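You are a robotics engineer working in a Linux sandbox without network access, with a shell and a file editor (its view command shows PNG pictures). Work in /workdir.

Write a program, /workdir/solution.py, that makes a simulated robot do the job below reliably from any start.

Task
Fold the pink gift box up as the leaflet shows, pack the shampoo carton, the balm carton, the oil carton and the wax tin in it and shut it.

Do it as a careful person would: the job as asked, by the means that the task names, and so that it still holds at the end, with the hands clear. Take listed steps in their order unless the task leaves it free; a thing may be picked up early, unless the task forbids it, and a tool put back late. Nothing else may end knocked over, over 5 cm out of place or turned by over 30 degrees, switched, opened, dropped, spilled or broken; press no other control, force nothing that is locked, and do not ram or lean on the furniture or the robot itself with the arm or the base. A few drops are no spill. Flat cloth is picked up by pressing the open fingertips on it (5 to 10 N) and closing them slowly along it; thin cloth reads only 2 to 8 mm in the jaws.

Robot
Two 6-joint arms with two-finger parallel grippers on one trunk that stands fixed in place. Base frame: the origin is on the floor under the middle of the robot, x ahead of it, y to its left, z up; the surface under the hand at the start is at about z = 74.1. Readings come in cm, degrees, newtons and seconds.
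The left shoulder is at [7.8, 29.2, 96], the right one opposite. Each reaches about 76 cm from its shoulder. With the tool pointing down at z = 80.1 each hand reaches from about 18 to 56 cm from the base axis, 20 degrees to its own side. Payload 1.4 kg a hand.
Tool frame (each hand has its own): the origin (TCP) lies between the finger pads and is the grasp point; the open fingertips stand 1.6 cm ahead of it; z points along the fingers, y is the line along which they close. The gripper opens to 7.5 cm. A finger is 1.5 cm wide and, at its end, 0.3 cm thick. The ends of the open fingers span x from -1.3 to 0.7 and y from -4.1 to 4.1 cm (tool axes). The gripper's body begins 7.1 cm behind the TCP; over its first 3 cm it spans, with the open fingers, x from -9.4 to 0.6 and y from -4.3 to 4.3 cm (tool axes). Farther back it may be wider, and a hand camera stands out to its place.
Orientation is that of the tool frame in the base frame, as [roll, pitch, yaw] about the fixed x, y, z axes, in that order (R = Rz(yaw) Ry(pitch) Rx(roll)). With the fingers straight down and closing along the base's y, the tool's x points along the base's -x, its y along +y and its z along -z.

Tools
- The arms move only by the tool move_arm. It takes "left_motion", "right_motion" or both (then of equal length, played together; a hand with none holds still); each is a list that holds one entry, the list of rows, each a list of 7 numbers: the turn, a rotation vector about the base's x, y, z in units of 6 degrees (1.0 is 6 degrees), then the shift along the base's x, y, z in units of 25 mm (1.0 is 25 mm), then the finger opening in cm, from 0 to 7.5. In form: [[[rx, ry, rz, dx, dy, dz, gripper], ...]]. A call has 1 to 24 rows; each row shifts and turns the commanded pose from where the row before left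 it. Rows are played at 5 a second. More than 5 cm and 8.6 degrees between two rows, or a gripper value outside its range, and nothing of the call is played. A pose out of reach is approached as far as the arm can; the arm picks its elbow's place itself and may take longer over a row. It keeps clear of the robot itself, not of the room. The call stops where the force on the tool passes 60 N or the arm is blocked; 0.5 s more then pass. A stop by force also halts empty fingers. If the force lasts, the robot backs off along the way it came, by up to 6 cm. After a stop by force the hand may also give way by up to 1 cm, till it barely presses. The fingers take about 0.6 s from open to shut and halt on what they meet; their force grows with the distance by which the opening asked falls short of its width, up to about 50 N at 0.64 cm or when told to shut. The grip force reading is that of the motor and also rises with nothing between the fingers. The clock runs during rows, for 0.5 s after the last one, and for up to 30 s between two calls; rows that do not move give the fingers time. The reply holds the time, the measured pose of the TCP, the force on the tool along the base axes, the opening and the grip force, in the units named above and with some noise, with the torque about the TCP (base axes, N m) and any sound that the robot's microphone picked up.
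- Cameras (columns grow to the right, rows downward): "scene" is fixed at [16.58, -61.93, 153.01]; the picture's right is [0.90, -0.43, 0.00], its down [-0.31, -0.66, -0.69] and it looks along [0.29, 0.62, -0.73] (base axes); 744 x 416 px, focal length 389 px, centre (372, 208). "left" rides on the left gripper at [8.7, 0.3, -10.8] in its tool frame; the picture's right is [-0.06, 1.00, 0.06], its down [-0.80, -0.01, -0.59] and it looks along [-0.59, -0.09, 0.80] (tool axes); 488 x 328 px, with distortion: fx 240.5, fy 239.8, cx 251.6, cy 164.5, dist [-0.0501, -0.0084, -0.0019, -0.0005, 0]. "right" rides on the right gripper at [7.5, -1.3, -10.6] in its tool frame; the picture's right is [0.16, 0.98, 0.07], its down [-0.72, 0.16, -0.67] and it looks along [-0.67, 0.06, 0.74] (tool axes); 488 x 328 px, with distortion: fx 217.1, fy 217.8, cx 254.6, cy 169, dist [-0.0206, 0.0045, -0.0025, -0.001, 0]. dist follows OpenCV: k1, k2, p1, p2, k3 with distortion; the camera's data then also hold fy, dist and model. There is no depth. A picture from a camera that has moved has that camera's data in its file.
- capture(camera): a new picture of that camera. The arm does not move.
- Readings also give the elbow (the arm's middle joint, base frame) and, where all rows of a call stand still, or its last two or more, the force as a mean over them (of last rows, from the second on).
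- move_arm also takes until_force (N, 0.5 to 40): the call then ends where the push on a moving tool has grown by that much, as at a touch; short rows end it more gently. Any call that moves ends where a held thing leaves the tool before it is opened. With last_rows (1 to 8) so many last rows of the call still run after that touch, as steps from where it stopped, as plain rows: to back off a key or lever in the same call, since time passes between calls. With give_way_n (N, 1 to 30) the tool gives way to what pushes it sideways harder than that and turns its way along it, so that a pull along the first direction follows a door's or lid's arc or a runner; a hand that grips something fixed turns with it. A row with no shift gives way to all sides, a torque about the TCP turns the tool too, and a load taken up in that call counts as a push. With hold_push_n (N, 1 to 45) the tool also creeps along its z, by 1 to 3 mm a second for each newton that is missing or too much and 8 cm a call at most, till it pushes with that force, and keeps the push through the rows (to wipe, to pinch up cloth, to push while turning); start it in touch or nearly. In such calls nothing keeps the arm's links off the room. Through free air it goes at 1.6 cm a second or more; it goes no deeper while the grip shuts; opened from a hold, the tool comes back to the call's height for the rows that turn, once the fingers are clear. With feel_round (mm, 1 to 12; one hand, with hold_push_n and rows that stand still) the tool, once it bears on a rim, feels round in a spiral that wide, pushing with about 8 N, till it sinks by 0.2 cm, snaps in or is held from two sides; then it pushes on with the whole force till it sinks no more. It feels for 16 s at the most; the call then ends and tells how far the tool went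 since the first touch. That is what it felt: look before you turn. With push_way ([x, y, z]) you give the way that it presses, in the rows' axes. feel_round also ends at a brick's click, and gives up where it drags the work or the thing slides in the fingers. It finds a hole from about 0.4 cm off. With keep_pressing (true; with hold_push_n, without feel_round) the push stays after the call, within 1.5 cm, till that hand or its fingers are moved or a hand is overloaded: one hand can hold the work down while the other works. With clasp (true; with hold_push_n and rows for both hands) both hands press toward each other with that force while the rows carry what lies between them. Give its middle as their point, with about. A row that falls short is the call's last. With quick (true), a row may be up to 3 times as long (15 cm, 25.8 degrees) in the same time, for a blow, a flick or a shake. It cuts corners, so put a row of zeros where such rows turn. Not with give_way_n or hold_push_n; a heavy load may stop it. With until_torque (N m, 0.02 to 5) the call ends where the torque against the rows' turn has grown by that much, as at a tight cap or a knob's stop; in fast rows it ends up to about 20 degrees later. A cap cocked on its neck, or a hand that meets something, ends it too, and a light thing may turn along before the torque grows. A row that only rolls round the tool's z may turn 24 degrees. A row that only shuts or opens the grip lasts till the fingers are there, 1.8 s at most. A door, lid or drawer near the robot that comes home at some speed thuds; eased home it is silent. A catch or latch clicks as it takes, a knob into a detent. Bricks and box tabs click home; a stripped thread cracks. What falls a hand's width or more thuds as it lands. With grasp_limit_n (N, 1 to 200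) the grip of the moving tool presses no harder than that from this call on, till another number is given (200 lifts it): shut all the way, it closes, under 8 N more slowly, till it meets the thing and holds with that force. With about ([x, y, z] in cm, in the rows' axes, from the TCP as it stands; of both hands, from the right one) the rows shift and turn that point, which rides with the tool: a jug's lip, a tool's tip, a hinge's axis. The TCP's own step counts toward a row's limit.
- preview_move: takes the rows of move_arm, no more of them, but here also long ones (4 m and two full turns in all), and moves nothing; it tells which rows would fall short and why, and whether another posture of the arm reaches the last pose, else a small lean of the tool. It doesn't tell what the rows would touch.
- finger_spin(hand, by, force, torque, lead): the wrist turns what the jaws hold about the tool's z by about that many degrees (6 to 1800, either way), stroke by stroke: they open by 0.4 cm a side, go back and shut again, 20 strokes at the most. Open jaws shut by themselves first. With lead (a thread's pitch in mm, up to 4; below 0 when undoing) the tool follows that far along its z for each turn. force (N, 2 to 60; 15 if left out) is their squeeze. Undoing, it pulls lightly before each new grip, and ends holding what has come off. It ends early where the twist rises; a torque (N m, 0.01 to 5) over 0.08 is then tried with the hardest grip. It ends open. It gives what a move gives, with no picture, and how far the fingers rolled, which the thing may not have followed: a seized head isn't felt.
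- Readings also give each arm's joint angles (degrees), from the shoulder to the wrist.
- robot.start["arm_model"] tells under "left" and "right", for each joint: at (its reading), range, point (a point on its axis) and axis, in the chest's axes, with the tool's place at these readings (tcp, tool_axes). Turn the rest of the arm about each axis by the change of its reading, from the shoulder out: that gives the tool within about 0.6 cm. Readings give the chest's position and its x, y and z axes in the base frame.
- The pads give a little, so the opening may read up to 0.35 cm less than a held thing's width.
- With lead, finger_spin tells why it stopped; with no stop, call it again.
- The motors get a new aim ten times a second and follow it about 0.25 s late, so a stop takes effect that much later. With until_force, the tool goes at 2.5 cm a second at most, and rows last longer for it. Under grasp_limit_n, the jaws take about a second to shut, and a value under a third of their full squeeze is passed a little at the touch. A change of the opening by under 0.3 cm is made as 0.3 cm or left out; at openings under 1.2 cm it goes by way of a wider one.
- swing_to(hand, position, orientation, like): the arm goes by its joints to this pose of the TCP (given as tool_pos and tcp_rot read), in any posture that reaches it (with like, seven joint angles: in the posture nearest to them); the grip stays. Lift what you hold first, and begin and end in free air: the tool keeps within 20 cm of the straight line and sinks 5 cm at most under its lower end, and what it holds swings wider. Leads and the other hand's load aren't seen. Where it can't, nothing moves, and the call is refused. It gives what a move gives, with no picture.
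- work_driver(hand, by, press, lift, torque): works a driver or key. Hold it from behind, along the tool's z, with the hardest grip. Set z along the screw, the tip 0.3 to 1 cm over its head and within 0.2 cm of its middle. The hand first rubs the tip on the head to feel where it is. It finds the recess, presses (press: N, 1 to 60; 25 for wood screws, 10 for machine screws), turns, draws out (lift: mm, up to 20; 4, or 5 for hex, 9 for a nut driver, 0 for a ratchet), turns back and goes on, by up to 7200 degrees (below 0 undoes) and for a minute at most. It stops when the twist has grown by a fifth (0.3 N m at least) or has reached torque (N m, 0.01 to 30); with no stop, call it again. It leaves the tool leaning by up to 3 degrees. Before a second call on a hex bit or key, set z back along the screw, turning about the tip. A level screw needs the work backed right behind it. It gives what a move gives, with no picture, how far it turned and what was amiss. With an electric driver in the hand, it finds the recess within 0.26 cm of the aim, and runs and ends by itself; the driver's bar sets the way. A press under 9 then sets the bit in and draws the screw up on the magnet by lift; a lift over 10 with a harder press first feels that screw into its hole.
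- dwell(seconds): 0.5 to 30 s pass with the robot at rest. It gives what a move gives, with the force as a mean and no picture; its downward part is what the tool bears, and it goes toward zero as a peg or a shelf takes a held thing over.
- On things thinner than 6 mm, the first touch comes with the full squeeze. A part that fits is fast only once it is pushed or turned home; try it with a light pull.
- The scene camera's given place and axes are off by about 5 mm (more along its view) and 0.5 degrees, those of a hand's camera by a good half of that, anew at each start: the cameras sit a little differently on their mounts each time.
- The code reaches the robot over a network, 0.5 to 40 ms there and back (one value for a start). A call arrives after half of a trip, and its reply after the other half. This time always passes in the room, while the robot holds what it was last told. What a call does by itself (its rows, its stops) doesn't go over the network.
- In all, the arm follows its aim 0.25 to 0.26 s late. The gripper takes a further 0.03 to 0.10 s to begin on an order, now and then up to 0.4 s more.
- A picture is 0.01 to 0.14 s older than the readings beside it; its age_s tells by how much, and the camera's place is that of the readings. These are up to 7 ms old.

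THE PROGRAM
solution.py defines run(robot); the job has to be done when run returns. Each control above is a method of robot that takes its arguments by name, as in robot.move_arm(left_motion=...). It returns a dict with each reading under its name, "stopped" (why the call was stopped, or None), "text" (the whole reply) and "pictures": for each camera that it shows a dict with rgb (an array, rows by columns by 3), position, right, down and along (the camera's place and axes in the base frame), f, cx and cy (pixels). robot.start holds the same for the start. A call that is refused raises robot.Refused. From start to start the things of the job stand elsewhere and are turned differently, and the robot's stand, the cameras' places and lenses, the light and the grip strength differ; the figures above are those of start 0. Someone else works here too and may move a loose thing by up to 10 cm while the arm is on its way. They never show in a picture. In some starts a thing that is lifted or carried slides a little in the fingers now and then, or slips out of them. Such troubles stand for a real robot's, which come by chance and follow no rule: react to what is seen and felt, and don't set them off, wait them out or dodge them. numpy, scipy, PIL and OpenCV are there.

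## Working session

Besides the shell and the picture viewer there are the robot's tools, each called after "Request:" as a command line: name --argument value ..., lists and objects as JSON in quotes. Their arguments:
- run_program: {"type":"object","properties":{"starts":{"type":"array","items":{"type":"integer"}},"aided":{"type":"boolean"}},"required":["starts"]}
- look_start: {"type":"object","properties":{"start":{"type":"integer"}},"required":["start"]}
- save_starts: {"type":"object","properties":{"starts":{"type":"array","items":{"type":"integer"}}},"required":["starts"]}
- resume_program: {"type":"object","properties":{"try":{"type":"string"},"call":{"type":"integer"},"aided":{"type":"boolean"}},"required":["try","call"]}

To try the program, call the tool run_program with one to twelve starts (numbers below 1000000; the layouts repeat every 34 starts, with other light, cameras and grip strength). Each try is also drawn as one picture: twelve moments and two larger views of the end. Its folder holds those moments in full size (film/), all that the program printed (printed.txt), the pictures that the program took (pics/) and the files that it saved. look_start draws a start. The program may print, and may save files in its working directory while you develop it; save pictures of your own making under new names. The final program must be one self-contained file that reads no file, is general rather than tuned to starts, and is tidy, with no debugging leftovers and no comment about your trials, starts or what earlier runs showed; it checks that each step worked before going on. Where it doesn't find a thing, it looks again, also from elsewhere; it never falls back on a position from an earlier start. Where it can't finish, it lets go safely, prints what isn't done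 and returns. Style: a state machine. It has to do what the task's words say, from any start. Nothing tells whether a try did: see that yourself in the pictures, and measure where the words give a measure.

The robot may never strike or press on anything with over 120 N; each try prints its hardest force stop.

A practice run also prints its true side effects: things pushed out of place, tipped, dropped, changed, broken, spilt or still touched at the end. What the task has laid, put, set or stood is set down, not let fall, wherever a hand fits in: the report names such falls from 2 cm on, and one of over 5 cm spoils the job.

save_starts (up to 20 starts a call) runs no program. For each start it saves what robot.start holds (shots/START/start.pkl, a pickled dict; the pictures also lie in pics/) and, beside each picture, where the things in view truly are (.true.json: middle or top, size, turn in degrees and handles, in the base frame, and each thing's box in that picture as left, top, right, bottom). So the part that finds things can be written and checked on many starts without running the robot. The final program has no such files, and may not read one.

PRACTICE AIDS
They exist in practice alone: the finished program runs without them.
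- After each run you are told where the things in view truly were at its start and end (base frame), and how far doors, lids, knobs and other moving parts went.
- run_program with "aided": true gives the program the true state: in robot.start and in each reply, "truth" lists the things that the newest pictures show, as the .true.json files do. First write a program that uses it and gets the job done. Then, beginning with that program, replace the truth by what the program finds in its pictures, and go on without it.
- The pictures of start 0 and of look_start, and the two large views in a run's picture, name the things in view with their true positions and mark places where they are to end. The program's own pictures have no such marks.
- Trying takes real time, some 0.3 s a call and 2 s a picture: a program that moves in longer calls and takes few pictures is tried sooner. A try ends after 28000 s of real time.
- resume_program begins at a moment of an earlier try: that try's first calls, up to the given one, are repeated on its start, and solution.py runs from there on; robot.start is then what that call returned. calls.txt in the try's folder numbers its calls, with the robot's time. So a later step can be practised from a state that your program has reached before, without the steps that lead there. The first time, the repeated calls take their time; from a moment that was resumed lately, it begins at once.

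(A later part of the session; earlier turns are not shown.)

```bash
cd /workdir && cat src/d_world.py src/e_rig.py
```

```text
# ---------------------------------------------------------------- what is known

class World:
    """A Kalman filter over the box's pose, its crease angles, and the errors of the arms and cameras."""

    BOX = np.arange(4)                                  # x, y, table height, yaw
    CREASE = {name: 3 + i for i, name in enumerate(NAMES) if i}
    OFFSET = {"left": np.arange(18, 24), "right": np.arange(24, 30)}
    PLAY = {"left": np.arange(30, 36), "right": np.arange(36, 42)}
    MOUNT = {"left": np.arange(42, 48), "right": np.arange(48, 54), "scene": np.arange(54, 60)}
    PLAY_SD = np.array([0.2, 0.2, 0.22, 0.3, 0.3, 0.25])

    def __init__(self, mounts):
        self.mounts = mounts
        self.x = np.zeros(60)
        self.x[2] = 74.0
        sd = np.full(60, 0.1)
        sd[self.BOX] = 2, 2, 0.9, 4
        sd[self.MOUNT["scene"]] = 0.5, 0.5, 0.9, 0.5, 0.5, 0.5
        for hand in HANDS:
            sd[self.OFFSET[hand]] = 1.0, 1.3, 1.8, 2.8, 2.2, 2.5
            sd[self.PLAY[hand]] = self.PLAY_SD
            sd[self.MOUNT[hand]] = 0.25, 0.25, 0.4, 0.3, 0.3, 0.3
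        self.P = np.diag(sd ** 2)
        self.goods = {}

    def box(self, x=None):
        x = self.x if x is None else x
        return pose(rot(EZ, x[3]), x[:3])

    def angle(self, name):
        return self.x[self.CREASE[name]]

    def poses(self, x=None, changes=()):
        x = self.x if x is None else x
        return folded(self.box(x), {**{name: x[i] for name, i in self.CREASE.items()}, **dict(changes)})

    def joint_error(self, hand, q, x=None):
        """By how much the unloaded joints truly differ from their readings."""
        x = self.x if x is None else x
        error = x[self.OFFSET[hand]] + x[self.PLAY[hand]]
        error[3] -= 0.9 * sin(q[1] + q[2] + q[3] - 180)
        return error

    def eye(self, view, x=None):
        x = self.x if x is None else x
        T = view.T
        if view.camera in HANDS:
            q = view.read + view.bend + self.joint_error(view.camera, view.read, x)
            T = fk(view.camera, q) @ self.mounts[view.camera]
        return T @ nudge(x[self.MOUNT[view.camera]])

    def expect(self, name, angle, sd):
        i = self.CREASE[name]
        self.x[i], self.P[i, :], self.P[:, i] = angle, 0, 0
        self.P[i, i] = sd ** 2

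    def loosen_box(self, shift, turn):
        self.P[[0, 1, 3], [0, 1, 3]] += shift ** 2, shift ** 2, turn ** 2

    def arm_moved(self, hand, degrees, load):
        i, keep = self.PLAY[hand], 0.95 * np.exp(-degrees / 40)
        self.x[i] *= keep
        self.P[i, :] *= keep
        self.P[:, i] *= keep
        self.P[i, i] += (1 - keep ** 2) * (self.PLAY_SD + 0.06 * abs(load)) ** 2

    def measure(self, J, miss, sd):
        gain = self.P @ J.T @ np.linalg.inv(J @ self.P @ J.T + np.eye(len(J)) * sd ** 2)
        self.x = self.x + gain @ miss
        self.P = self.P - gain @ J @ self.P

    def sight_fingers(self, view, grip):
        """Corrects a hand camera's mount by where its picture shows the two fingertips."""
        i, J, miss = self.MOUNT[view.camera], [], []
        for finger in (1, -1):
            def corners(six):
                return view.project(self.mounts[view.camera] @ nudge(six), blade_corners(finger, grip))
            px = corners(self.x[i])
            origin = np.rint(px[0]).astype(int) - (14, 8)
            shape = np.full((28 * 8, 29 * 8), 255, np.uint8)
            cv2.fillConvexPoly(shape, cv2.convexHull(np.rint((px - origin) * 8 + 3.5).astype(np.int32)), 0)
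            shape = cv2.GaussianBlur(cv2.resize(shape, (29, 28), interpolation=cv2.INTER_AREA), (0, 0), 1)
            window = view.bright[origin[1] - 16:origin[1] + 44, origin[0] - 16:origin[0] + 45]
            match = cv2.matchTemplate(np.minimum(window, np.percentile(window, 60)), shape.astype(np.float32),
                                      cv2.TM_CCOEFF_NORMED)
            _, best, _, at = cv2.minMaxLoc(cv2.resize(match, None, fx=5, fy=5, interpolation=cv2.INTER_CUBIC))
            if best < 0.9:
                return False
            rows = np.zeros((2, len(self.x)))
            rows[:, i] = np.transpose([(corners(self.x[i] + 0.01 * u)[0] - px[0]) / 0.01 for u in np.eye(6)])
            J.append(rows)
            miss.append((np.array(at) - 2) / 5 - 16)
        self.measure(np.vstack(J), np.concatenate(miss), 0.6)
        return True

    def edge_jacobian(self, view, x, eye, poses, edges):
        """How each edge sample moves along its normal with each unknown."""
        local = apply(inv(eye), edges.place)
        grad_local = np.stack([((view.lens(local + 0.01 * u) - edges.px) * edges.normal).sum(1) / 0.01
                               for u in np.eye(3)], 1)
        grad = grad_local @ eye[:3, :3].T

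        def turned(axes, points):
            return RAD * (np.cross(edges.place, grad) @ axes.T - grad @ np.cross(axes, points).T)

        J = np.zeros((len(grad), len(x)))
        J[:, :3] = grad
        axes = np.array([EZ] + [poses[name][:3, :3] @ PANELS[name].axis for name in NAMES[1:]])
        points = np.array([apply(poses[name], PANELS[name].crease) for name in NAMES])
        J[:, 3:18] = turned(axes, points) * CARRIES[:, edges.panel].T
        J[:, self.MOUNT[view.camera]] = -np.hstack([grad_local, RAD * np.cross(local, grad_local)])
        if view.camera in HANDS:
            arm = -turned(*joint_axes(view.camera, view.read + self.joint_error(view.camera, view.read, x)))
            J[:, self.OFFSET[view.camera]] = J[:, self.PLAY[view.camera]] = arm
        return J

    def fit(self, views, start, skip=()):
        """The estimate and its covariance that best match the edges in these views, but for the skipped panels."""
        counts = ~CARRIES[[NAMES.index(name) for name in skip]].any(0)
        x, prior = start.copy(), np.linalg.inv(self.P)
        H = prior
        for share in (1, 0.65, 0.4, 0.25, 0.14, 0.07, 0, 0):
            poses, parts = self.poses(x), []
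            for view in views:
                eye = self.eye(view, x)
                edges = visible_edges(view, eye, poses)
                if len(edges.px) < 8:
                    continue
                J = self.edge_jacobian(view, x, eye, poses, edges)
                reach = np.maximum(1.5, share * np.minimum(1.5 * np.sqrt(((J @ self.P) * J).sum(1)), 24))
                miss, found = find_edges(view, edges, reach)
                parts.append((J, miss, reach, found * counts[edges.panel] * np.minimum(edges.length / 12, 0.7)))
            if not parts:
                break
            J, miss, reach, weight = map(np.concatenate, zip(*parts))
            step = np.zeros(len(x))
            for narrow in (1, 0.7, 0.5):
                w = weight / (1 + ((miss - J @ step) / (narrow * reach + 0.5)) ** 2) ** 2
                w /= np.maximum(1, 0.3 * reach) ** 2
                H = prior + J.T @ (J * w[:, None])
                step = np.linalg.solve(H, J.T @ (w * miss) - prior @ (x - start))
            x += step
        P = np.linalg.inv(H)
        return x, (P + P.T) / 2

    def support(self, views, x, slack=1.5):
        """For each panel: the length of its edges (pixels) that the views bear out, and the length they should."""
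        poses, hit, due = self.poses(x), np.zeros(len(NAMES)), np.zeros(len(NAMES))
        for view in views:
            edges = visible_edges(view, self.eye(view, x), poses)
            if len(edges.px):
                miss, found = find_edges(view, edges, slack)
                hit += np.bincount(edges.panel, edges.length * found * np.exp(-0.5 * (miss / slack) ** 2), len(NAMES))
                due += np.bincount(edges.panel, edges.length, len(NAMES))
        return hit, due

    def scan(self, views, x, name, angles):
        """The angle of this crease that the views bear out best."""
        x, scores = x.copy(), []
        for x[self.CREASE[name]] in angles:
            hit, due = self.support(views, x, 2.5)
            scores.append((hit - 0.4 * due).sum())
        return angles[int(np.argmax(scores))]

    def observe(self, views, doubts):
        """Takes in the views; doubts gives the range of each crease whose angle is not known."""
        creases = [i for i in self.CREASE.values() if abs(self.x[i]) > 3]
        self.P[creases, creases] += 4
        if doubts:
            x = self.fit(views, self.x, doubts)[0]
            for name, (low, high) in doubts.items():
                x[self.CREASE[name]] = self.scan(views, x, name, np.arange(low, high + 1, 3.0))
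                self.expect(name, x[self.CREASE[name]], 3)
        self.x, self.P = self.fit(views, self.x)


# ---------------------------------------------------------------- moving

class Setback(Exception):
    """A step went wrong and may be tried again."""


class Step(namedtuple("Step", "T grip force point", defaults=((0, 0, 0), pad()))):
    """A true tool pose and an opening, with the force that this point of the tool is to exert there."""

    def raised(self, height):
        return Step(pose(p=(0, 0, height)) @ self.T, self.grip, point=self.point)

    def load(self, hand, q):
        """By how much the soft joints must be commanded beyond q to give that force."""
        if not np.any(self.force):
            return np.zeros(6)
        axes, points = joint_axes(hand, q)
        return (np.cross(apply(self.T, self.point) - points, self.force) * axes).sum(1) / 100 / STIFFNESS


class Arm:
    def __init__(self, robot, hand, world):
        self.robot, self.hand, self.world = robot, hand, world
        self.sag, self.way = np.zeros(6), np.zeros(6)
        self.take(robot.start)
        self.grip = float(np.clip(self.width, 0, WIDE))
        self.command, self.aim, self.load = self.read, self.read, np.zeros(6)
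        self.carrying, self.clicks = False, 0

    @staticmethod
    def pose_read(reply, hand):
        return pose(Rotation.from_euler("xyz", reply[hand + "_tcp_rot"], degrees=True).as_matrix(),
                    reply[hand + "_tool_pos"])

    def take(self, reply):
        self.read = ik(self.hand, self.pose_read(reply, self.hand))
        self.width = reply[self.hand + "_grip_width"]
        self.squeeze = reply[self.hand + "_gripper_force"]
        self.force = np.array(reply[self.hand + "_ft_force"], float)

    def bend(self):
        lag = self.read - self.command
        return GEAR_GIVE * lag + 0.1 * np.tanh(lag / 0.2)

    def error(self):
        return self.world.joint_error(self.hand, self.read)

    def joints(self):
        return self.read + self.bend() + self.error()

    def place(self):
        return fk(self.hand, self.joints())

    def balls(self):
        return ball_places(self.hand, self.joints(), self.width)

    def here(self):
        return Step(self.place(), self.grip)

    def orders_to(self, step, speed):
        """Commanded joints and openings that lead straight to the step, at most speed cm apart."""
        start, load, grip = fk(self.hand, self.aim + self.error()), self.load, self.grip
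        turn = rotvec(step.T[:3, :3] @ start[:3, :3].T)
        shift = apply(step.T, step.point) - apply(start, step.point)
        more = step.load(self.hand, ik(self.hand, step.T)) - load
        n = int(max(norm(shift) / speed, (norm(turn) + norm(more)) / min(3 + 2 * speed, 7),
                    abs(step.grip - grip) / (2 * speed))) + 1
        orders = []
        for t in np.arange(1, n + 1) / n:
            R = cv2.Rodrigues(np.radians(t * turn))[0] @ start[:3, :3]
            q = ik(self.hand, tool_at(R, apply(start, step.point) + t * shift, step.point))
            aim = q - self.world.joint_error(self.hand, q)
            self.way = np.clip(self.way + (aim - self.aim) / 0.15, -1, 1)
            self.aim, self.load, self.grip = aim, load + t * more, grip + t * (step.grip - grip)
            command = aim + (1 + GEAR_GIVE) * self.load - self.sag + STICTION * self.way
            orders.append((np.clip(command, JOINT_LOW - 1, JOINT_HIGH + 1), float(np.clip(self.grip, 0, WIDE))))
        return orders

    def play(self, orders, **options):
        """Plays as many orders as one call takes, and returns those that are left."""
        rows, owners = [], []
        for i, (command, grip) in enumerate(orders):
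            before, after = fk(self.hand, [self.command, command])
            turn, shift = rotvec(after[:3, :3] @ before[:3, :3].T), after[:3, 3] - before[:3, 3]
            n = int(max(norm(turn) / 8.4, norm(shift) / 4.8)) + 1
            if len(rows) + n > 24:
                break
            rows += [[*(turn / 6 / n).tolist(), *(shift / 2.5 / n).tolist(), grip]] * n
            owners += [i] * n
            self.command = command
        reply = self.robot.move_arm(**{self.hand + "_motion": [rows]}, **options)
        self.take(reply)
        self.clicks += reply["text"].count("click")
        if "left the tool" in reply["text"] and not self.carrying:
            self.command = self.read
            return orders[owners[int(re.search(r"in row (\d+)", reply["text"])[1]) - 1]:]
        if reply["stopped"] or "out of reach" in reply["text"]:
            self.aim, self.load = self.read, np.zeros(6)
            self.command = self.read if reply["stopped"] else self.command
            raise Setback(f"the {self.hand} arm was stopped")
        return orders[owners[-1] + 1:]

    def go(self, *steps, speed=1.0, rest=0, **options):
        read, load = self.read, self.load
        orders = [order for step in steps for order in self.orders_to(step, speed)]
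        orders += orders[-1:] * rest
        while orders:
            orders = self.play(orders, **options)
        self.world.arm_moved(self.hand, max(abs(self.read - read) + 8 * abs(self.load - load)), self.load)

    def glide(self, *steps, speed=3.0, **options):
        """A move that ends in free air, and so shows how far the joints sag."""
        self.go(*steps, speed=speed, rest=1, **options)
        self.sag += np.clip(0.7 * (self.read - self.aim), -0.7, 0.7)

    def relax(self):
        """Stops pushing, where the hand is."""
        self.go(self.here(), speed=0.6)

    def miss(self, step):
        return apply(self.place(), step.point) - apply(step.T, step.point)

    def settle(self, step, speed=1.5):
        for _ in range(3):
            self.glide(step, speed=speed)
            if norm(self.miss(step)) < 0.15:
                break

    def follow(self, steps, push, most, stride=0.8):
        """Pushes along closely spaced steps, as hard as it takes up to a limit; tells whether it got to the end."""
        places = np.array([apply(step.T, step.point) for step in steps])
        ways = np.gradient(places, axis=0)
        along = np.append(0, np.cumsum(norm(np.diff(places, axis=0))))
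        done, stalls = 0.0, 0
        while done < along[-1] - 0.5 * stride and stalls < 3:
            i = min(np.searchsorted(along, done + stride), len(steps) - 1)
            self.go(steps[i]._replace(force=steps[i].force + push * unit(ways[i])), speed=0.5)
            got = along[np.argmin([norm(self.miss(step)) for step in steps])]
            push = np.clip(push + 2.5 * (along[i] - got), 0, most)
            stalls, done = stalls + (push == most and got < done + 0.1), got
        return stalls < 3


class Rig:
    """Both arms and the cameras, and the room they have."""

    def __init__(self, robot):
        self.robot = robot
        self.world = World({hand: inv(Arm.pose_read(robot.start, hand)) @ View(hand, robot.start["pictures"][hand]).T
                            for hand in HANDS})
        self.arms = {hand: Arm(robot, hand, self.world) for hand in HANDS}
        self.fence = None

    def picture(self, camera):
        view = View(camera, self.robot.capture(camera=camera)["pictures"][camera])
        if camera in HANDS:
            arm = self.arms[camera]
            view.read = arm.read = ik(camera, view.T @ inv(self.world.mounts[camera]))
            view.bend = arm.bend()
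        eye = self.world.eye(view)
        for hand, arm in self.arms.items():
            view.hide_balls(eye, arm.balls(), RADII + (0.1 if hand == camera else 0.7))
            if camera == "scene":
                base, _, elbow = frames(hand, arm.joints())[:3, :3, 3]
                view.hide_balls(eye, np.vstack([np.linspace(base, elbow, 7), base - 6 * EZ]), [5] * 8)
        return view

    def look(self, cameras=(*HANDS, "scene"), doubts=None):
        views = [self.picture(camera) for camera in cameras]
        self.world.observe(views, doubts or {})
        return views

    def standing(self, but=None):
        """Blocks for the goods and for the panels that rise from the table, but for one and what it carries."""
        poses = {name: T for name, T in self.world.poses().items() if but not in lineage(name)}
        blocks = [block for block in panel_blocks(poses) if top_of(block) > self.world.x[2] + 1]
        return blocks + [good.block() for name, good in self.world.goods.items() if name != but]

    def room(self, hand, steps, blocks=(), blades=False):
        """The least room (cm) that these steps leave to the joints' ends and to all around; and the arm's balls."""
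        q = np.array([ik(hand, step.T) for step in steps])
        room = joint_margin(q - self.arms[hand].error()).min() / 3
        if room < -3:
            return room, None
        loads = np.array([step.load(hand, posture) for step, posture in zip(steps, q)])
        grips, pressing = np.array([step.grip for step in steps]), abs(loads).max(1) > 3
        balls = ball_places(hand, q, grips)
        swept = np.concatenate([balls, ball_places(hand, (q + loads)[pressing], grips[pressing])])
        height = balls[..., 2] - self.world.x[2]
        gaps = [room, joint_margin(q + loads - self.arms[hand].error()) / 3, (25 - abs(loads)) / 2,
                (swept[..., 0] - RADII - np.interp(swept[..., 2], (90, 100), (16, 14)))[:, BALLS[:, 0] == 6],
                (height - RADII)[:, ~BLADE], 0.25 * height - apply(inv(self.fence), balls)[..., 0] - RADII]
        gaps += [(block_distance(balls, *block) - RADII)[:, blades | ~BLADE] + 1 for block in blocks]
        return min(np.min(gap) for gap in gaps), swept

    @staticmethod
    def apart(balls, others):
        """The room between two arms, over any number of postures of each."""
        a, b = balls.reshape(-1, 3), others.reshape(-1, 3)
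        return (cdist(a, b) - np.resize(RADII, len(a))[:, None] - np.resize(RADII, len(b))).min() - 3

    def rank(self, options, blocks=(), blades=False):
        """Options (cost, hand, steps, payload) as (room, cost, hand, balls, payload), the best first."""
        ranked = [(*self.room(hand, steps, blocks, blades), cost, hand, payload) for cost, hand, steps, payload in options]
        ranked = [(room, cost, hand, balls, payload) for room, balls, cost, hand, payload in ranked if room > -1]
        return sorted(ranked, key=lambda option: option[1] - self.comfort(option[0]))

    @staticmethod
    def comfort(room):
        return -6 * np.exp(-room)

    def choose(self, works, holds):
        """The best pair of ranked options that go with each other, and how good it is."""
        best = (-np.inf, None, None)
        for room, cost, hand, balls, work in works:
            for room2, cost2, hand2, balls2, hold in holds:
                score = self.comfort(room) + self.comfort(room2) - cost - cost2
                if score <= best[0]:
                    break
                if hand2 != hand:
                    score += self.comfort(self.apart(balls, balls2) / 2)
                    best = max(best, (score, work, hold), key=lambda pair: pair[0])
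        return best

    def over(self, step):
        """The step, lifted clear of all that stands on the table."""
        step = step.raised(max(self.world.x[2] + WALL + 2.8 - apply(step.T, pad())[2], 0))
        balls = BALLS[BALLS[:, 0] == 6]
        places = apply(step.T, balls[:, 1:4] + np.outer(balls[:, 5], EY) * step.grip / 2)
        lifts = np.arange(0, 20.0)
        close = [(block_distance(places + lifts[:, None, None] * EZ, *block) - balls[:, 4]).min(1) < 2 for block in self.standing()]
        return step.raised(max(lifts[np.any(close, 0)], default=-1) + 1 if close else 0)

    def parked(self, hand):
        return Step(pose(DOWN, (32, 36 * SIDE[hand], self.world.x[2] + 19)), self.arms[hand].grip)

    def route(self, hand, start, goal):
        """Steps from one pose to another by the joints, never sinking below the lower end."""
        a, b = ik(hand, start.T), ik(hand, goal.T)
        shares = np.linspace(0, 1, int(abs(b - a).max() / 12) + 2)
        steps = [Step(fk(hand, a + t * (b - a)), start.grip + t * (goal.grip - start.grip)) for t in shares]
        heights = np.array([apply(step.T, pad())[2] for step in steps])
        return [step.raised(max(min(heights[[0, -1]]) - z, 0)) for step, z in zip(steps, heights)]

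    def travel(self, **goals):
        """Brings the hands to these steps in free air, one at a time, by the shortest way with room."""
        blocks, best = self.standing(), (-np.inf, [])
        for parks in ((), ("left",), ("right",), HANDS, HANDS[::-1]):
            for order in itertools.permutations(goals):
                now, legs, room = {hand: arm.here() for hand, arm in self.arms.items()}, [], np.inf
                for hand, goal in [(hand, self.parked(hand)) for hand in parks] + [(hand, goals[hand]) for hand in order]:
                    steps, still = self.route(hand, now[hand], goal), now[OTHER[hand]]
                    free, balls = self.room(hand, steps[1:], blocks, True)
                    if balls is not None:
                        free = min(free, self.apart(balls, ball_places(OTHER[hand], ik(OTHER[hand], still.T), still.grip)) / 2)
                    room, now[hand] = min(room, free), goal
                    legs.append((hand, steps[1:]))
                score = self.comfort(room) - 0.1 * sum(len(steps) for _, steps in legs)
                if set(parks) <= set(goals) and score > best[0]:
                    best = (score, legs)
        for hand, steps in best[1]:
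            if len(steps) > 1 or not np.allclose(steps[0].T, self.arms[hand].place(), atol=0.05, rtol=0.02):
                self.arms[hand].glide(*steps, speed=4.0)

    def lift(self, *hands):
        for hand in hands:
            self.arms[hand].glide(self.over(self.arms[hand].here()), speed=2.0)
```

```bash
cd /workdir && cat src/f_fold.py
```

```text
# ---------------------------------------------------------------- folding

OUTER, INNER = 1, -1


def fingertip(lean, across):
    """The lowest corner of a fingertip when the hand leans so far toward its camera."""
    return np.array([0.4 if lean >= 0 else -0.55, across, 1.6])


class Stance(namedtuple("Stance", "world hand crease along turn lean")):
    """A hand that closes across a crease. Places are given as x (out from the crease) and z (over the table)."""

    def frame(self):
        return self.world.box() @ crease_frame(self.crease)

    def point(self, finger, grip):
        return fingertip(self.lean, -np.sign(self.turn) * finger * grip / 2)

    def step(self, x, z, tilt, grip, finger=OUTER, force=(0, 0)):
        """A positive tilt raises the outer finger."""
        F, point = self.frame(), self.point(finger, grip)
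        R = F[:3, :3] @ rot(EY, -tilt) @ rot(EZ, self.turn) @ DOWN @ rot(EY, -self.lean)
        return Step(tool_at(R, apply(F, (x, self.along, z)), point), grip, F[:3, :3] @ (force[0], 0, force[1]), point)

    def where(self, arm, finger=OUTER):
        return apply(inv(self.frame()) @ arm.place(), self.point(finger, arm.width))[::2]

    def pinch(self, x, tilt, width, press, squeeze=0.0):
        """The inner finger presses on the card at x, and the jaws are told to shut to less than this width."""
        return self.step(x, BOARD, tilt, width, INNER, (0, -press))._replace(grip=width - squeeze)

    def bend(self, x, radius, angle, press):
        """A pinch whose outer fingertip is behind a flap at this angle, so far from its crease."""
        across = behind(radius, angle) - (x, BOARD)
        step = self.pinch(x, heading(across), norm(across), press)
        return step._replace(point=self.point(np.interp(angle, (110, 160), (-1, 0)), step.grip))

    def scoop(self, length, angle, push=0.0, overlap=1.8):
        """The slanted outer finger under the edge of a flap at this angle, and later behind it."""
        steep = max(angle, 65)
        x, z = behind(length, angle) - overlap * np.array([cos(steep), sin(steep)])
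        inward = -np.interp(steep - angle, (0, 25), (0, push))
        return self.step(x, max(z, 0.1), -25, 3.0, force=(inward * cos(angle), inward * sin(angle)))

    def heave(self, angle):
        """The shut fingers under the lid's far end, and later behind it, as it rises with the back wall."""
        steep = max(angle, 66)
        x, z = behind(WALL + LID, angle) - np.interp(angle, (0, 60), (1.5, 7)) * np.array([cos(steep), sin(steep)])
        inward = -np.interp(angle, (40, 66), (1, 0))
        return self.step(x, max(z, 0.4), -40, 0.5, INNER, (inward * cos(angle), inward * sin(angle)))

    def lower(self, angle, radius, force=(0, 0)):
        """The shut fingers on the lid, when the back wall stands and the lid is at this angle to it."""
        x, z = behind(radius, 90 + angle) + (0, WALL)
        return self.step(x, z, np.interp(angle, (0, 70), (-40, -5)), 0.5, INNER, force)

    def roll(self, wall, over, push=0.0):
        """The inner fingertip behind the inner wall, when the front wall and the roll over it are at these angles."""
        x, z = behind(WALL, wall) + 0.66 * np.array([cos(wall + over / 2), sin(wall + over / 2)]) + behind(3.1, wall + over) - MID
        tilt = np.interp(over, (90, 170), (-20, 0))
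        grip = max((np.interp(over, (0, 60, 100, 125), (0, 2, 2, MID)) - x) / cos(tilt), 0.95 if over > 90 else 1.5)
        return self.step(x, z, tilt, grip, INNER, (-push * sin(wall + over), push * cos(wall + over)))


def behind(radius, angle):
    """The place on the outer face of a flap at this angle, so far from its crease."""
    return np.array([radius * cos(angle) + MID * sin(angle), MID + radius * sin(angle) - MID * cos(angle)])


class Astride(namedtuple("Astride", "world hand ear turn skew lean")):
    """A hand astride a side wall at an ear. Places are given from the ear's crease: inward, and along the wall."""

    def step(self, finger, inward, along, z, grip, tilt=0, force=(0, 0)):
        """That finger's leading corner at this place; a tilt lowers the outer finger."""
        box, signs = self.world.box(), -np.sign(PANELS[self.ear].crease) * (1, 1, 0)
        R = rot(EY, -signs[0] * tilt) @ rot(EZ, self.turn + self.skew) @ DOWN @ rot(EY, -self.lean)
        point = fingertip(-self.fin_leads(), -finger * np.sign(R[0, 1]) * signs[0] * grip / 2)
        place = signs * (inward - HALF_X, along - 7.82, 0) + z * EZ
        return Step(box @ tool_at(R, place, point), grip, box[:3, :3] @ (signs * (*force, 0)), point)

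    def fin_leads(self):
        return int(self.turn * PANELS[self.ear].crease[1] < 0)

    def poke(self, angle, push=0.0):
        """The outer fingertip low behind the ear, where it does not tip the side wall."""
        inward, along = (4.4 * sin(angle), -4.4 * cos(angle)) if angle > 0 else (6 * sin(angle), -4.4)
        return self.step(OUTER, inward, along, 1.3, np.clip(2.8 - inward, 3.5, WIDE), 18,
                         (push * cos(angle), push * sin(angle)))

    def swing(self, angle, push=0.0, outside=1.6):
        """The inner finger behind the ear's top edge, and the other one so far outside the wall."""
        lead = 2.5 * np.tan(RAD * (42 - self.lean if self.fin_leads() else self.lean))
        inward, along = 3.5 * sin(angle) - MID * cos(angle), -3.5 * cos(angle) - MID * sin(angle)
        return self.step(INNER, inward, along - lead, 2.2, inward + outside, 0, (push * cos(angle), push * sin(angle)))


class Hold(namedtuple("Hold", "world hand x y turn lean grip")):
    """Fingertips that press the blank to the table."""

    def step(self, z=BOARD, force=(0, 0, 0)):
        box, point = self.world.box(), fingertip(self.lean, 0)
        R = box[:3, :3] @ rot(EZ, self.turn) @ DOWN @ rot(EY, -self.lean)
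        return Step(tool_at(R, apply(box, (self.x, self.y, z)), point), self.grip, force, point)


def flap_length(name):
    outline = PANELS[name].outline
    return apply(inv(crease_frame(name)), np.column_stack([outline, np.zeros(len(outline))]))[:, 0].max()


class Folder(Rig):
    """The ways of bending the card."""

    def stances(self, crease, alongs, leans=(-12, -3, 4, 12, 19, 26)):
        for hand, along, turn, lean in itertools.product(HANDS, alongs, (90, -90), leans):
            yield 0.02 * abs(lean - 4) + 0.06 * abs(along - alongs[0]), Stance(self.world, hand, crease, along, turn, lean)

    def holds(self, places, blocks, grip=6.0):
        options = []
        for hand, (x, y, cost), turn, lean in itertools.product(HANDS, places, range(0, 360, 30), (-20, 3, 20, 35)):
            hold = Hold(self.world, hand, x, y, turn, lean, grip)
            options.append((cost + 0.012 * abs(lean), hand, [hold.step(force=(0, 0, -22)), hold.step(7.5)], hold))
        return self.rank(options, blocks, True)

    def press(self, hold, force=22):
        arm = self.arms[hold.hand]
        arm.settle(hold.step(1.2))
        arm.go(hold.step(), hold.step(force=(0, 0, -force)))

    def best(self, ranked):
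        return (self.comfort(ranked[0][0]) - ranked[0][1], ranked[0][4]) if ranked else (-np.inf, None)

    def shifts(self):
        """Shifts of the box that keep it near its first place, on the table and off the goods."""
        points = np.vstack([apply(T, np.linspace(low, high, 2)) for T, low, high in panel_blocks(self.world.poses())])
        for nearer, aside in itertools.product((0, 2, 4, 6), (0, -4, 4)):
            shift = apply(self.fence, (-17.9 - nearer, aside, 0)) - self.world.x[:3]
            if all(block_distance(points + shift, *good.block()).min() > 2 for good in self.world.goods.values()):
                yield shift[:2]

    def arrange(self, plan):
        """The best plan, after drawing the box to a better place if the hands can't work where it is."""
        for _ in range(3):
            home, here = self.world.x[:2].copy(), plan()
            if here[0] > -2.5:
                break
            gains = []
            for shift in list(self.shifts()):
                self.world.x[:2] = home + shift
                gains.append((plan()[0] - 0.1 * norm(shift), *shift))
            self.world.x[:2] = home
            if not gains or max(gains)[0] < here[0] + 1:
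                break
            self.drag(np.append(max(gains)[1:], 0))
        else:
            here = plan()
        if here[1] is None:
            raise Setback("the hands have no room for the next step")
        return here[1:]

    def drag(self, shift):
        hold = self.holds([(x, 0, 0.1 * abs(x)) for x in (0, -3, 3)], self.standing())[0][4]
        arm = self.arms[hold.hand]
        self.alone(hold.hand, hold.step())
        self.press(hold, 14)
        pull = hold.step(force=4.5 * unit(shift) - 14 * EZ)
        moved = pull._replace(T=pose(p=shift) @ pull.T)
        start = arm.place()[:2, 3]
        arm.go(pull, moved, moved._replace(force=-14 * EZ), speed=0.6)
        self.world.x[:2] += arm.place()[:2, 3] - start
        self.world.loosen_box(0.8, 4)
        arm.go(moved.raised(0))
        self.lift(hold.hand)
        self.look()

    def alone(self, hand, step):
        """Brings one hand over the step, with the other out of the way."""
        self.travel(**{OTHER[hand]: self.parked(OTHER[hand]), hand: self.over(step)})

    def straddle(self, stance, x, press):
        """Presses the inner finger on the card at x with the outer one just on the table; tells at which tilt."""
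        arm = self.arms[stance.hand]
        arm.glide(stance.step(x, 2.5, -4.4, WIDE, INNER))
        self.look([stance.hand])
        arm.settle(stance.step(x, 1.1, -4.4, WIDE, INNER))
        arm.go(stance.pinch(x, -4.4, WIDE, 0), stance.pinch(x, -4.4, WIDE, 5), speed=0.3)
        for tilt in np.arange(-4.4, 0, 0.7):
            arm.go(stance.pinch(x, tilt, WIDE, press))
            if arm.force @ stance.frame()[:3, 0] > -0.14 * press:
                break
        return tilt

    def crack(self, stance, length, top=26, press=28):
        """Lifts a flat flap by its edge till its crease gives. The inner finger slides, which keeps the pinch tight."""
        arm, level = self.arms[stance.hand], self.straddle(stance, length - 7.05, press)

        def pinched(tilt, more=0.0):
            width = np.interp(tilt, (level, 12, top), (6.6, 5.6, 5.4))
            x = np.sqrt(length ** 2 - (width * sin(max(tilt + 2, 0))) ** 2) - width * cos(tilt)
            return stance.step(x, BOARD, tilt, width + more, INNER, (-0.2 * press, -press))

        arm.go(stance.pinch(length - 7.05, level, 7.2, press, 0.6), rest=1)
        arm.go(*[pinched(tilt) for tilt in (*np.arange(level, 12, 1.2), *np.linspace(13, top, 4))])
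        arm.go(pinched(top, 1.0))
        self.let_go(stance, stance.where(arm, INNER)[0], top)

    def let_go(self, stance, x, tilt):
        self.arms[stance.hand].glide(stance.pinch(x, tilt, WIDE, 0), stance.step(x + 0.3, 2.5, tilt / 2, WIDE, INNER),
                                     speed=1.5, grasp_limit_n=200)
        self.world.loosen_box(0.5, 2)

    def ratchet(self, stance, length, top, press=24):
        """Takes a flap whose edge is off the table as far over as one pinch can."""
        arm, start = self.arms[stance.hand], self.world.angle(stance.crease)
        edge = behind(length, start)
        x = max(max(edge[0], 0.3) + 0.5 - WIDE, -length - 0.8)
        level = np.interp(edge[1], (1, 2, 4), (-4, -1, 5))
        radius = min(length - 1.2, 0.15 - 0.5 * x)

        def on_edge(angle, tilt):
            return (behind(length, angle) - (x, BOARD)) @ (cos(tilt), sin(tilt))

        arm.settle(stance.step(x, 1.1, level, WIDE, INNER))
        arm.go(stance.pinch(x, level, WIDE, 0), stance.pinch(x, level, WIDE, press))
        if start < 70:
            arm.go(stance.pinch(x, level, 6.9, press, 0.8), rest=2, grasp_limit_n=0.45 * press)
            for tilt in (14, 28):
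                width = arm.width - 0.6
                arm.go(stance.pinch(x, tilt, width, press, min(1.2, width - on_edge(110, 28))), speed=0.5)
            while on_edge(105, 28) < arm.width < width - 0.5:
                width = arm.width - 0.5
                arm.go(stance.pinch(x, 28, width, press, 0.8), speed=0.5, rest=1)
        if start >= 70 or arm.width < on_edge(100, 28):
            path = [stance.bend(x, radius, angle, press) for angle in np.linspace(100, top if radius > 1.9 else 120, 6)]
            arm.go(*path, speed=0.5, rest=1, grasp_limit_n=0.7 * press)
            arm.go(*path[::-1], speed=0.5)
        arm.go(stance.pinch(x, 20, WIDE, press), speed=0.5, grasp_limit_n=200)
        self.let_go(stance, x, 20)

    def flap_options(self, name, alongs):
        length = flap_length(name)
        return self.rank([(cost + 2 * (s.lean < -5 and self.world.angle(name) < 6), s.hand, [
            s.step(length - 7, 7, 0, WIDE, INNER), s.pinch(length - 7, -4.5, WIDE, 28),
            s.pinch(length - 6.5, 28, 6, 26), s.pinch(-length - 0.8, 28, 5, 24),
            s.bend(-length - 0.8, length - 1.2, 170, 24)], s) for cost, s in self.stances(name, alongs)],
            self.standing(but="back" if "lid" in lineage(name) else name), True)

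    def flap_stance(self, name, alongs):
        return self.arrange(lambda: self.best(self.flap_options(name, alongs)))[0]

    def tray_holds(self, blocks=()):
        return self.holds([(x, y, 0.1 * abs(x)) for x in (0, -3, 3) for y in (-3, 0)], self.standing() + list(blocks))

    def raise_back(self):
        length = 23.6

        def plan():
            works = self.rank([(cost, s.hand, [s.scoop(length + 1.5, 0).raised(6), *[s.scoop(length, a) for a in (0, 30, 60, 90)],
                                               s.scoop(length + 4, 50)], s)
                               for cost, s in self.stances("back", (0, -3, 3, -5.5, 5.5), (-12, 4, 20, 35))], self.standing("back"))
            return self.choose(works, self.tray_holds(panel_blocks(self.world.poses(changes={"back": 90}))[4:7]))

        stance, hold = self.arrange(plan)
        arm = self.arms[stance.hand]
        self.take_hold(hold, stance.hand, stance.scoop(length + 1.5, 0))
        arm.settle(stance.scoop(length + 1.8, 0).raised(0.3))
        arm.go(*[stance.scoop(length, angle, 1) for angle in (5, 8, 12, 18, 25, 32)], speed=0.7)
        arm.go(*[stance.scoop(length, angle) for angle in range(40, 91, 10)], speed=1.5)
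        arm.go(*[stance.scoop(length, angle) for angle in range(80, 49, -10)], stance.scoop(length + 4, 50), speed=1.5)
        self.lift(hold.hand)

    def shut_lid(self):
        def plan():
            works = self.rank([(cost, s.hand, [s.step(WALL + LID + 2, 7, -40, 0.5), *[s.heave(a) for a in (0, 30, 60, 85)],
                                               s.lower(45, 9), s.lower(90, 13.5, (0, -20))], s)
                               for cost, s in self.stances("back", (0, -2, 2), (-12, 4, 20, 35))], self.standing("back"))
            sweep = [block for lid in (20, 45, 70, 90) for block in panel_blocks(self.world.poses(changes={"back": 90, "lid": lid}))[5:7]]
            return self.choose(works, self.holds([(0, -HALF_Y - 0.9, 0)], self.standing() + sweep, 0.5))

        stance, stop = self.arrange(plan)
        P(short(stance), short(stop))
        arm = self.arms[stance.hand]
        start = stance.step(WALL + LID + 2, 0.7, -40, 0.5, INNER)
        self.take_hold(stop, stance.hand, start, 10)
        arm.settle(start)
        arm.go(*[stance.heave(angle) for angle in (3, 6, 10, 15, 22, 30)], speed=0.7)
        self.picture("scene")
        arm.go(*[stance.heave(angle) for angle in range(40, 91, 10)], speed=1.2)
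        self.picture("scene")
        for angle in (20, 40, 55, 70, 80, 90):
            arm.go(stance.lower(angle, 8.3 + angle / 45), speed=0.7)
            self.picture("scene")
        for f in (3, 8, 20):
            arm.go(stance.lower(90, 13.5, (-2, -f)), speed=0.7)
            self.picture("scene")
        arm.relax()
        self.lift(stance.hand, stop.hand)

    def take_hold(self, hold, hand, step, force=20):
        """One hand holds the box down, and the other waits over its first step."""
        self.travel(**{hold.hand: self.over(hold.step()), hand: self.over(step)})
        self.look()
        self.press(hold, force)
        self.world.loosen_box(0.3, 1)

    def bear_down(self, stance, x):
        """Brings the springy lid down near the table with the inner finger."""
        world, step = self.world, stance.step(x, 2.5, -4.4, WIDE, INNER)
        place = apply(inv(world.box()) @ step.T, step.point)
        arc = [apply(world.poses(changes={"back": angle})["back"], place) for angle in np.linspace(world.angle("back"), 0, 4)]
        self.arms[stance.hand].glide(*[step._replace(T=tool_at(step.T[:3, :3], p, step.point)) for p in arc], speed=1.5)
        world.expect("back", min(world.angle("back"), 2.2 / (place[1] - HALF_Y) / RAD), 3)

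    def ear_stance(self, name):
        end = np.sign(PANELS[name].crease[1])
        places = [(x, -end * y, 0.05 * abs(x) + 0.05 * y) for x in (0, -4, 4) for y in (3, 10.5, 16)]

        def plan():
            options = []
            for hand, turn, skew, lean in itertools.product(HANDS, (90, -90), (0, -12, 12), (16, 26, 36)):
                s = Astride(self.world, hand, name, turn, skew, lean)
                steps = [s.poke(-35).raised(6), s.poke(-35), s.poke(100, 2), s.swing(30), s.swing(90, 2), s.swing(180)]
                options.append((0.1 * abs(skew) + 0.04 * (36 - lean), hand, steps, s))
            return self.choose(self.rank(options, self.standing()), self.holds(places, self.standing()))

        return self.arrange(plan)

    def poke_ear(self, stance):
        arm, start = self.arms[stance.hand], min(self.world.angle(stance.ear) - 15, -30)
        arm.glide(stance.poke(start).raised(5))
        self.look([stance.hand])
        arm.settle(stance.poke(start))
        arm.go(*[stance.poke(angle, 2) for angle in range(0, 81, 20)], speed=0.6)
        arm.go(*[stance.poke(angle) for angle in (50, 20)])

    def turn_ear(self, stance, top):
        """Swings an ear in, and pinches it toward its side wall up to the top angle."""
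        arm, start = self.arms[stance.hand], self.world.angle(stance.ear) - 25
        arm.glide(stance.swing(start).raised(4))
        self.look([stance.hand])
        arm.settle(stance.swing(start))
        arm.go(*[stance.swing(angle, 1.5) for angle in np.linspace(start, 110, 5)], stance.swing(130, 1.5, 0.5), speed=0.6)
        arm.go(stance.swing(145, 0, 0.1), stance.swing(top, 0, 0.1), speed=0.3, rest=2, grasp_limit_n=25)
        arm.go(stance.swing(135, 0, 0.1), *[stance.swing(angle) for angle in (110, 90, 70)], speed=0.6, grasp_limit_n=200)

    def front_stance(self, keys):
        places = [(x, y, 0.1 * abs(x)) for x in (0, -3, 3) for y in (1, 4)]

        def plan():
            works = self.rank([(cost, s.hand, keys(s), s) for cost, s in self.stances("front", (0, -2, 2))], self.standing("front"))
            return self.choose(works, self.holds(places, self.standing()))

        return self.arrange(plan)

    def lock_front(self, stance, squeeze):
        """Pinches the rolled wall shut and strokes it downward; tells whether both tabs clicked into their slots."""
        arm = self.arms[stance.hand]
        clicks = arm.clicks
        arm.go(stance.step(0.8, 1.8, 0, 2.8), speed=0.4, rest=1)
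        arm.go(stance.step(MID, 2.2, 0, 1.0)._replace(grip=0), speed=0.3, rest=3, grasp_limit_n=squeeze)
        for push in (18, 26, 34, 42):
            if arm.clicks < clicks + 2 and stance.where(arm)[1] > 0.7:
                arm.go(stance.step(MID, 1.8, 0, 1.0, force=(0, -push))._replace(grip=0), speed=0.2, rest=1)
        arm.relax()
        arm.go(stance.step(1.6, 1.8, 0, 4.0), speed=0.5, grasp_limit_n=200)
        return arm.clicks >= clicks + 2
```

```bash
cd /workdir && cat dev/hook.py dev/xl.py dev/x1.py dev/x2.py dev/t2.py dev/ed.py dev/mont.py; ls dev/old runs/043_start14 runs/045_start14
```

```text
# ======== dev hook
import pickle, base64, zlib, traceback, time
np.set_printoptions(suppress=True, linewidth=200, precision=2)
SHORT = {"left side":"side-","right side":"side+","left front ear":"front ear-","right front ear":"front ear+","left back ear":"back ear-","right back ear":"back ear+","front wall":"front","wall top":"rim","inner wall":"inner","back wall":"back","lid":"lid","left lid wing":"wing-","right lid wing":"wing+","lid flap":"flap"}
AB = {n: n.replace("front ear", "fe").replace("back ear", "be").replace("side", "s").replace("wing", "w") for n in NAMES}
class Dev:
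    ang = {}; box = None; things = {}; calls = 0; clock = 0; verbose = True; rig = None; looks = []; cheat = True; said = {}; keep = True
def P(*a):
    with open("out.txt", "a") as f: f.write(" ".join(str(x) for x in a) + "\n")
def dnote(r):
    for t in r.get("truth") or []:
        n = t["name"].replace("pink gift box ", "")
        if n in SHORT: Dev.ang[SHORT[n]] = t["now"]
        elif n == "pink gift box": Dev.box = t
        else: Dev.things[n] = t
    Dev.clock = r.get("clock", Dev.clock)
def differs(n, a):
    b = Dev.said.get(n, 0)
    if n != "box": return abs(a - b) >= 2
    return b == 0 or (abs(np.array(a.replace("t", "").split(","), float) - np.array(b.replace("t", "").split(","), float)) > (0.25, 0.25, 1.5, 1.5)).any()
def tstr(full=False):
    now = {AB[n]: int(round(a)) for n, a in Dev.ang.items()}
    if Dev.box: now["box"] = "%.1f,%.1f,%.0f,t%s" % (*Dev.box["centre"][:2], Dev.box["yaw"], Dev.box["tilt"])
    s = " ".join(f"{n}={a}" for n, a in now.items() if (a != 0 if full else differs(n, a)))
    Dev.said.update({n: a for n, a in now.items() if full or differs(n, a)})
    return s
class Spy:
    def __init__(s, r): s._r = r; s.start = r.start; s.Refused = r.Refused; dnote(r.start)
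    def __getattr__(s, n):
        def f(**kw):
            Dev.calls += 1
            r = getattr(s._r, n)(**kw); dnote(r)
            if n != "capture":
                for l in r["text"].split("\n"):
                    if not l.startswith(("clock", "left_", "right_", "chest")) and "joints allow" not in l and "stops so far" not in l: P("  >>", l[:200])
            return r
        return f
_go = Arm.go
def go(self, *steps, **kw):
    try: _go(self, *steps, **kw)
    finally:
        if Dev.verbose and steps:
            B = inv(self.world.box()); s = steps[-1]; t = tstr()
            if t or Dev.verbose > 1:
                P(f"  {self.hand[0]}", apply(B @ self.place(), s.point).round(1), "m", (B[:3, :3] @ self.miss(s)).round(1), "F", (B[:3, :3] @ -self.force).round().astype(int), "g%.1f/%.0f" % (self.width, self.squeeze), t)
Arm.go = go
_look = Rig.look
def slim(v):
    return dict(camera=v.camera, pic=v.pic, free=np.packbits(v.free), read=v.read, bend=v.bend)
_vi = View.__init__
def vi(self, camera, picture):
    _vi(self, camera, picture); self.pic = dict(picture); self.pic["rgb"] = cv2.imencode(".png", np.asarray(picture["rgb"], np.uint8))[1]
View.__init__ = vi
def look(self, cameras=(*HANDS, "scene"), doubts=None):
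    W = self.world; x0, P0 = W.x.copy(), W.P.copy()
    views = _look(self, cameras, doubts)
    if Dev.keep: Dev.looks.append(dict(views=[slim(v) for v in views], x=x0, P=P0, x1=W.x.copy(), doubts=doubts, ang=dict(Dev.ang), box=Dev.box, things=dict(Dev.things), mounts=W.mounts, call=Dev.calls))
    hit, due = W.support(views, W.x)
    bad = {n: (round(W.angle(n)), round(a)) for n, a in Dev.ang.items() if abs(W.angle(n) - a) > 3 or n in (doubts or {})}
    e = W.x[:4] - [*Dev.box["centre"][:2], Dev.box["foot_top_z"][0], Dev.box["yaw"]] if Dev.box else W.x[:4]
    if bad or Dev.verbose > 1 or abs(e[:3]).max() > 1.5 or hit.sum() < 0.55 * due.sum():
        P(f" look#{len(Dev.looks)-1} c{Dev.calls}", "".join(c[0] for c in cameras), "sup %.2f" % (hit.sum() / (due.sum() + 1)), e.round(1), " ".join(f"{AB[n]}:{a}/{b}" for n, (a, b) in bad.items()))
    if Dev.cheat:
        for n, (a, b) in bad.items():
            if abs(a - b) > 6: W.expect(n, b, 2)
    return views
Rig.look = look
def checkpoint(rig, tag):
    a = rig.arms["left"]; a.play([(a.command, float(np.clip(a.grip, 0, WIDE)))])
    d = dict(world={k: v for k, v in rig.world.__dict__.items() if k != "goods"}, goods={n: tuple(g) for n, g in rig.world.goods.items()},
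             arms={h: {k: v for k, v in a.__dict__.items() if k not in ("robot", "world")} for h, a in rig.arms.items()},
             rig={k: v for k, v in rig.__dict__.items() if k not in ("robot", "world", "arms")}, ang=Dev.ang, box=Dev.box, things=Dev.things, calls=Dev.calls)
    pickle.dump(d, open(f"ck_{tag}.pkl", "wb")); P(f"CHECKPOINT {tag} call {Dev.calls} t={Dev.clock:.0f}", tstr(True))
def restore(cls, robot):
    d = pickle.loads(zlib.decompress(base64.b64decode(CK)))
    rig = cls.__new__(cls); rig.__dict__.update(d["rig"]); rig.robot = robot
    rig.world = World(None); rig.world.__dict__.update(d["world"]); rig.arms = {}
    rig.world.goods = {n: Good(*g) for n, g in d["goods"].items()}
    for h in HANDS:
        a = rig.arms[h] = Arm.__new__(Arm); a.__dict__.update(d["arms"][h]); a.robot, a.world, a.carrying, a.clicks = robot, rig.world, False, 0
    Dev.ang, Dev.box, Dev.things, Dev.calls = d["ang"], d["box"], d["things"], d["calls"]; tstr()
    return rig
def short(s): return None if s is None else tuple(round(float(x), 1) if isinstance(x, float) else x for x in s[1:])
def run(robot):
    try: main(Spy(robot))
    except Exception: P(traceback.format_exc()[-900:])
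    P(f"END call {Dev.calls} t={Dev.clock:.0f}", tstr(True))
    pickle.dump(Dev.looks, open("looks.pkl", "wb"))
def dev_survey(r):
    W = r.world
    r.picture("scene"); b = Dev.box
    W.x[:4] = [*b["centre"][:2], b["foot_top_z"][0], b["yaw"]]; W.P[:4, :4] = np.diag([0.5, 0.5, 0.5, 1]) ** 2
    r.fence = W.box() @ pose(rot(EZ, 0 if cos(W.x[3]) > 0 else 180)) @ pose(p=(17.9, 0, 0))
    for h in HANDS:
        r.travel(**{OTHER[h]: r.parked(OTHER[h])})
        V = []
        for turn, z in ((-40, 13), (20, 9), (-90, 9)):
            R = rot(EZ, 180 + turn * SIDE[h]) @ DOWN if False else rot(EZ, turn * SIDE[h]) @ DOWN
            r.travel(**{h: Step(tool_at(R, (34, 8 * SIDE[h], W.x[2] + z)), 3.0)})
            v = r.picture(h); W.sight_fingers(v, r.arms[h].width) or P('no fingers'); r.look([h])
    r.look()
def flap(r, name, top, alongs, goal, n=8):
    W = r.world; L = flap_length(name)
    st = r.flap_stance(name, alongs); P(name, short(st))
    r.alone(st.hand, st.step(L - 6.9, 0, 0, WIDE, INNER)); r.look()
    for i in range(n):
        if W.angle(name) >= goal: break
        if W.angle(name) < 6: r.crack(st, L)
        else: r.ratchet(st, L, top)
        r.look([st.hand, "scene"], doubts={name: (0, 120)})
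    r.lift(st.hand)

def lidflap(r, name, top, alongs, goal, n=8):
    W = r.world; L = flap_length(name)
    st, hold = r.arrange(lambda: r.choose(r.flap_options(name, alongs), r.tray_holds())); P(name, short(st), short(hold))
    r.take_hold(hold, st.hand, st.step(L - 7, 0, 0, WIDE, INNER), 12)
    r.bear_down(st, L - 7)
    for i in range(n):
        if W.angle(name) >= goal: break
        if W.angle(name) < 6: r.crack(st, L)
        else: r.ratchet(st, L, top)
        r.look([st.hand, "scene"], doubts={name: (0, 120)})
    W.expect("back", 25, 5)
    r.lift(st.hand, hold.hand); r.look(doubts={"back": (0, 50)})

def ear(r, name, top):
    st, hold = r.ear_stance(name); P(name, short(st), short(hold))
    r.travel(**{hold.hand: r.over(hold.step()), st.hand: r.over(st.poke(-30))}); r.look()
    r.press(hold, 15)
    if r.world.angle(name) < 35: r.poke_ear(st); r.lift(st.hand); r.look(doubts={name: (-20, 100)})
    r.turn_ear(st, top); r.lift(st.hand, hold.hand); r.look(doubts={name: (-20, 130)})
def main(robot):
    r = restore(Folder, robot); Dev.verbose = 0; W = r.world; Dev.calls = 757
    for a in r.arms.values():
        a.take(robot.start); a.command = a.aim = a.read; a.grip = 0.5
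    st = Stance(W, "left", "back", -2, -90, 4); arm = r.arms["left"]; P(arm.force, r.arms["right"].force)
    def free(tag):
        for x in (85, 80, 70, 55, 40):
            arm.go(st.lower(x, 11)); r.picture("scene"); P(tag, x, Dev.clock, Dev.ang["back"], Dev.ang["lid"], Dev.ang["rim"], Dev.box["centre"])
    for i in range(8): robot.dwell(seconds=30)
    r.picture("scene"); P(Dev.ang["back"], Dev.ang["lid"])
    free("held")
def main(robot):
    r = Folder(robot); dev_survey(r); W = r.world; Dev.verbose = 0; S = []
    for h in HANDS:
        for turn, lean, tilt in ((0, 0, 0), (-40, 25, 0), (-40, -20, 0), (-40, 0, 25), (-40, 0, -25), (30, 20, 20)):
            def st(z, f=0): return Step(tool_at(rot(EZ, turn * SIDE[h]) @ rot(EX, tilt) @ DOWN @ rot(EY, -lean), (33 + 0.35 * max(lean, 0), W.x[1] + 5 * SIDE[h] + 8 * (h == "left"), W.x[2] + z)), 0, (0, 0, -f))
            if r.room(h, [st(0.3, 35)])[0] < 0: P('skip'); continue
            r.travel(**{OTHER[h]: r.parked(OTHER[h]), h: st(5)}); a = r.arms[h]
            a.settle(st(2.5)); r.look([h]); a.settle(st(1)); m = a.miss(st(1)); rows = []
            for f in (5, 12, 18, 24, 28, 32, 36):
                try: a.go(st(0.29, f), rest=1); v = r.picture(h)
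                except Setback: P("blocked at", f, st(0.29, f).load(h, ik(h, st(0.29).T))); break
                x, _ = W.fit([v], W.x)
                rows.append(dict(f=f, read=a.read, cmd=a.command, err=a.error(), sag=a.sag.copy(), force=a.force, view=slim(v), x=W.x.copy(), P=W.P.copy(), mounts=W.mounts))
            S.append((h, rows))
            P(h, turn, lean, tilt, "miss", m.round(1), "z", np.array([apply(fk(h, q["read"] + q["err"]), pad())[2] - W.x[2] for q in rows]), "F", np.array([q["force"][2] for q in rows]).round(), tstr())
            q = rows[-1]; A, B = fk(h, [q["read"], q["cmd"]]); P("    lag", (q["cmd"] - q["read"]).round(1), "%.1f %.0f" % (norm(A[:3, 3] - B[:3, 3]), norm(rotvec(A[:3, :3].T @ B[:3, :3]))), (q["read"] - rows[0]["read"]).round(1))
            a.glide(st(5))
    pickle.dump(S, open("give.pkl", "wb"))
import sys,json,pickle,glob,time,os
sys.path.insert(0,'/workdir/dev')
from mont import mont,lab
for _f in sorted(glob.glob('/workdir/src/[a-z]_*.py')): exec(compile(open(_f).read(),_f,'exec'))
np.set_printoptions(precision=2,suppress=True,linewidth=200)
def shot(i):
    s=pickle.load(open(f'/workdir/shots/{i}/start.pkl','rb'));T={}
    for c in ['scene','left','right']:
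        for t in json.load(open(f'/workdir/shots/{i}/pics/000_{c}.true.json'))['things']: T[t['name'].replace('pink gift box ','')]=t
    return s,T
def rpose(r,h): return pose(Rotation.from_euler("xyz", r[h + "_tcp_rot"], degrees=True).as_matrix(), r[h + "_tool_pos"])
def draw(W,v,x=None,scale=1):
    im=v.rgb.astype(np.uint8).copy(); im[v.free==0]//=2
    im=cv2.resize(im,None,fx=scale,fy=scale,interpolation=cv2.INTER_CUBIC)
    e=visible_edges(v,W.eye(v,x),W.poses(x))
    if len(e.px):
        m,f=find_edges(v,e,1.5)
        for p,ok in zip(e.px,f&(abs(m)<1.5)): cv2.circle(im,tuple(np.rint((p+.5)*scale-.5).astype(int).tolist()),1,(0,255,0) if ok else (0,0,255),-1)
    return im
def unslim(d):
    p=dict(d['pic']);p['rgb']=cv2.imdecode(p['rgb'],1);v=View(d['camera'],p);v.read,v.bend=d['read'],d['bend']
    v.free=np.unpackbits(d['free'])[:v.free.size].reshape(v.free.shape);return v
def ed(f,*pairs):
    f='/workdir/'+f; s=open(f).read()
    for a,b in zip(pairs[::2],pairs[1::2]):
        if isinstance(a,tuple):
            i=s.index(a[0]); j=s.index(a[1],i+1) if a[1] else len(s); s=s[:i]+b+s[j:]
        else:
            assert s.count(a)==1,(a,s.count(a)); s=s.replace(a,b)
    open(f,'w').write(s)
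import sys,pickle,cv2,numpy as np,glob
def mont(ims,cols,out='/workdir/v/a.png',scale=1):
    h=max(i.shape[0] for i in ims);w=max(i.shape[1] for i in ims)
    rows=(len(ims)+cols-1)//cols
    M=np.zeros((rows*h,cols*w,3),np.uint8)
    for k,i in enumerate(ims): M[k//cols*h:k//cols*h+i.shape[0],k%cols*w:k%cols*w+i.shape[1]]=i
    if scale!=1: M=cv2.resize(M,None,fx=scale,fy=scale,interpolation=cv2.INTER_CUBIC if scale>1 else cv2.INTER_AREA)
    cv2.imwrite(out,M)
def lab(im,t):
    im=np.ascontiguousarray(im[:,:,::-1]); cv2.putText(im,str(t),(3,14),0,0.5,(0,255,255),1); return im
dev/old:
e1.py
e10.py
e11.py
e2.py
e3.py
e4.py
e5.py
e6.py
e7.py
e8.py
e9.py

runs/043_start14:
calls.txt
ck_tucks.pkl
film
film.png
looks.pkl
out.txt
pics
printed.txt
solution.py

runs/045_start14:
calls.txt
film
film.png
looks.pkl
out.txt
pics
printed.txt
solution.py
```

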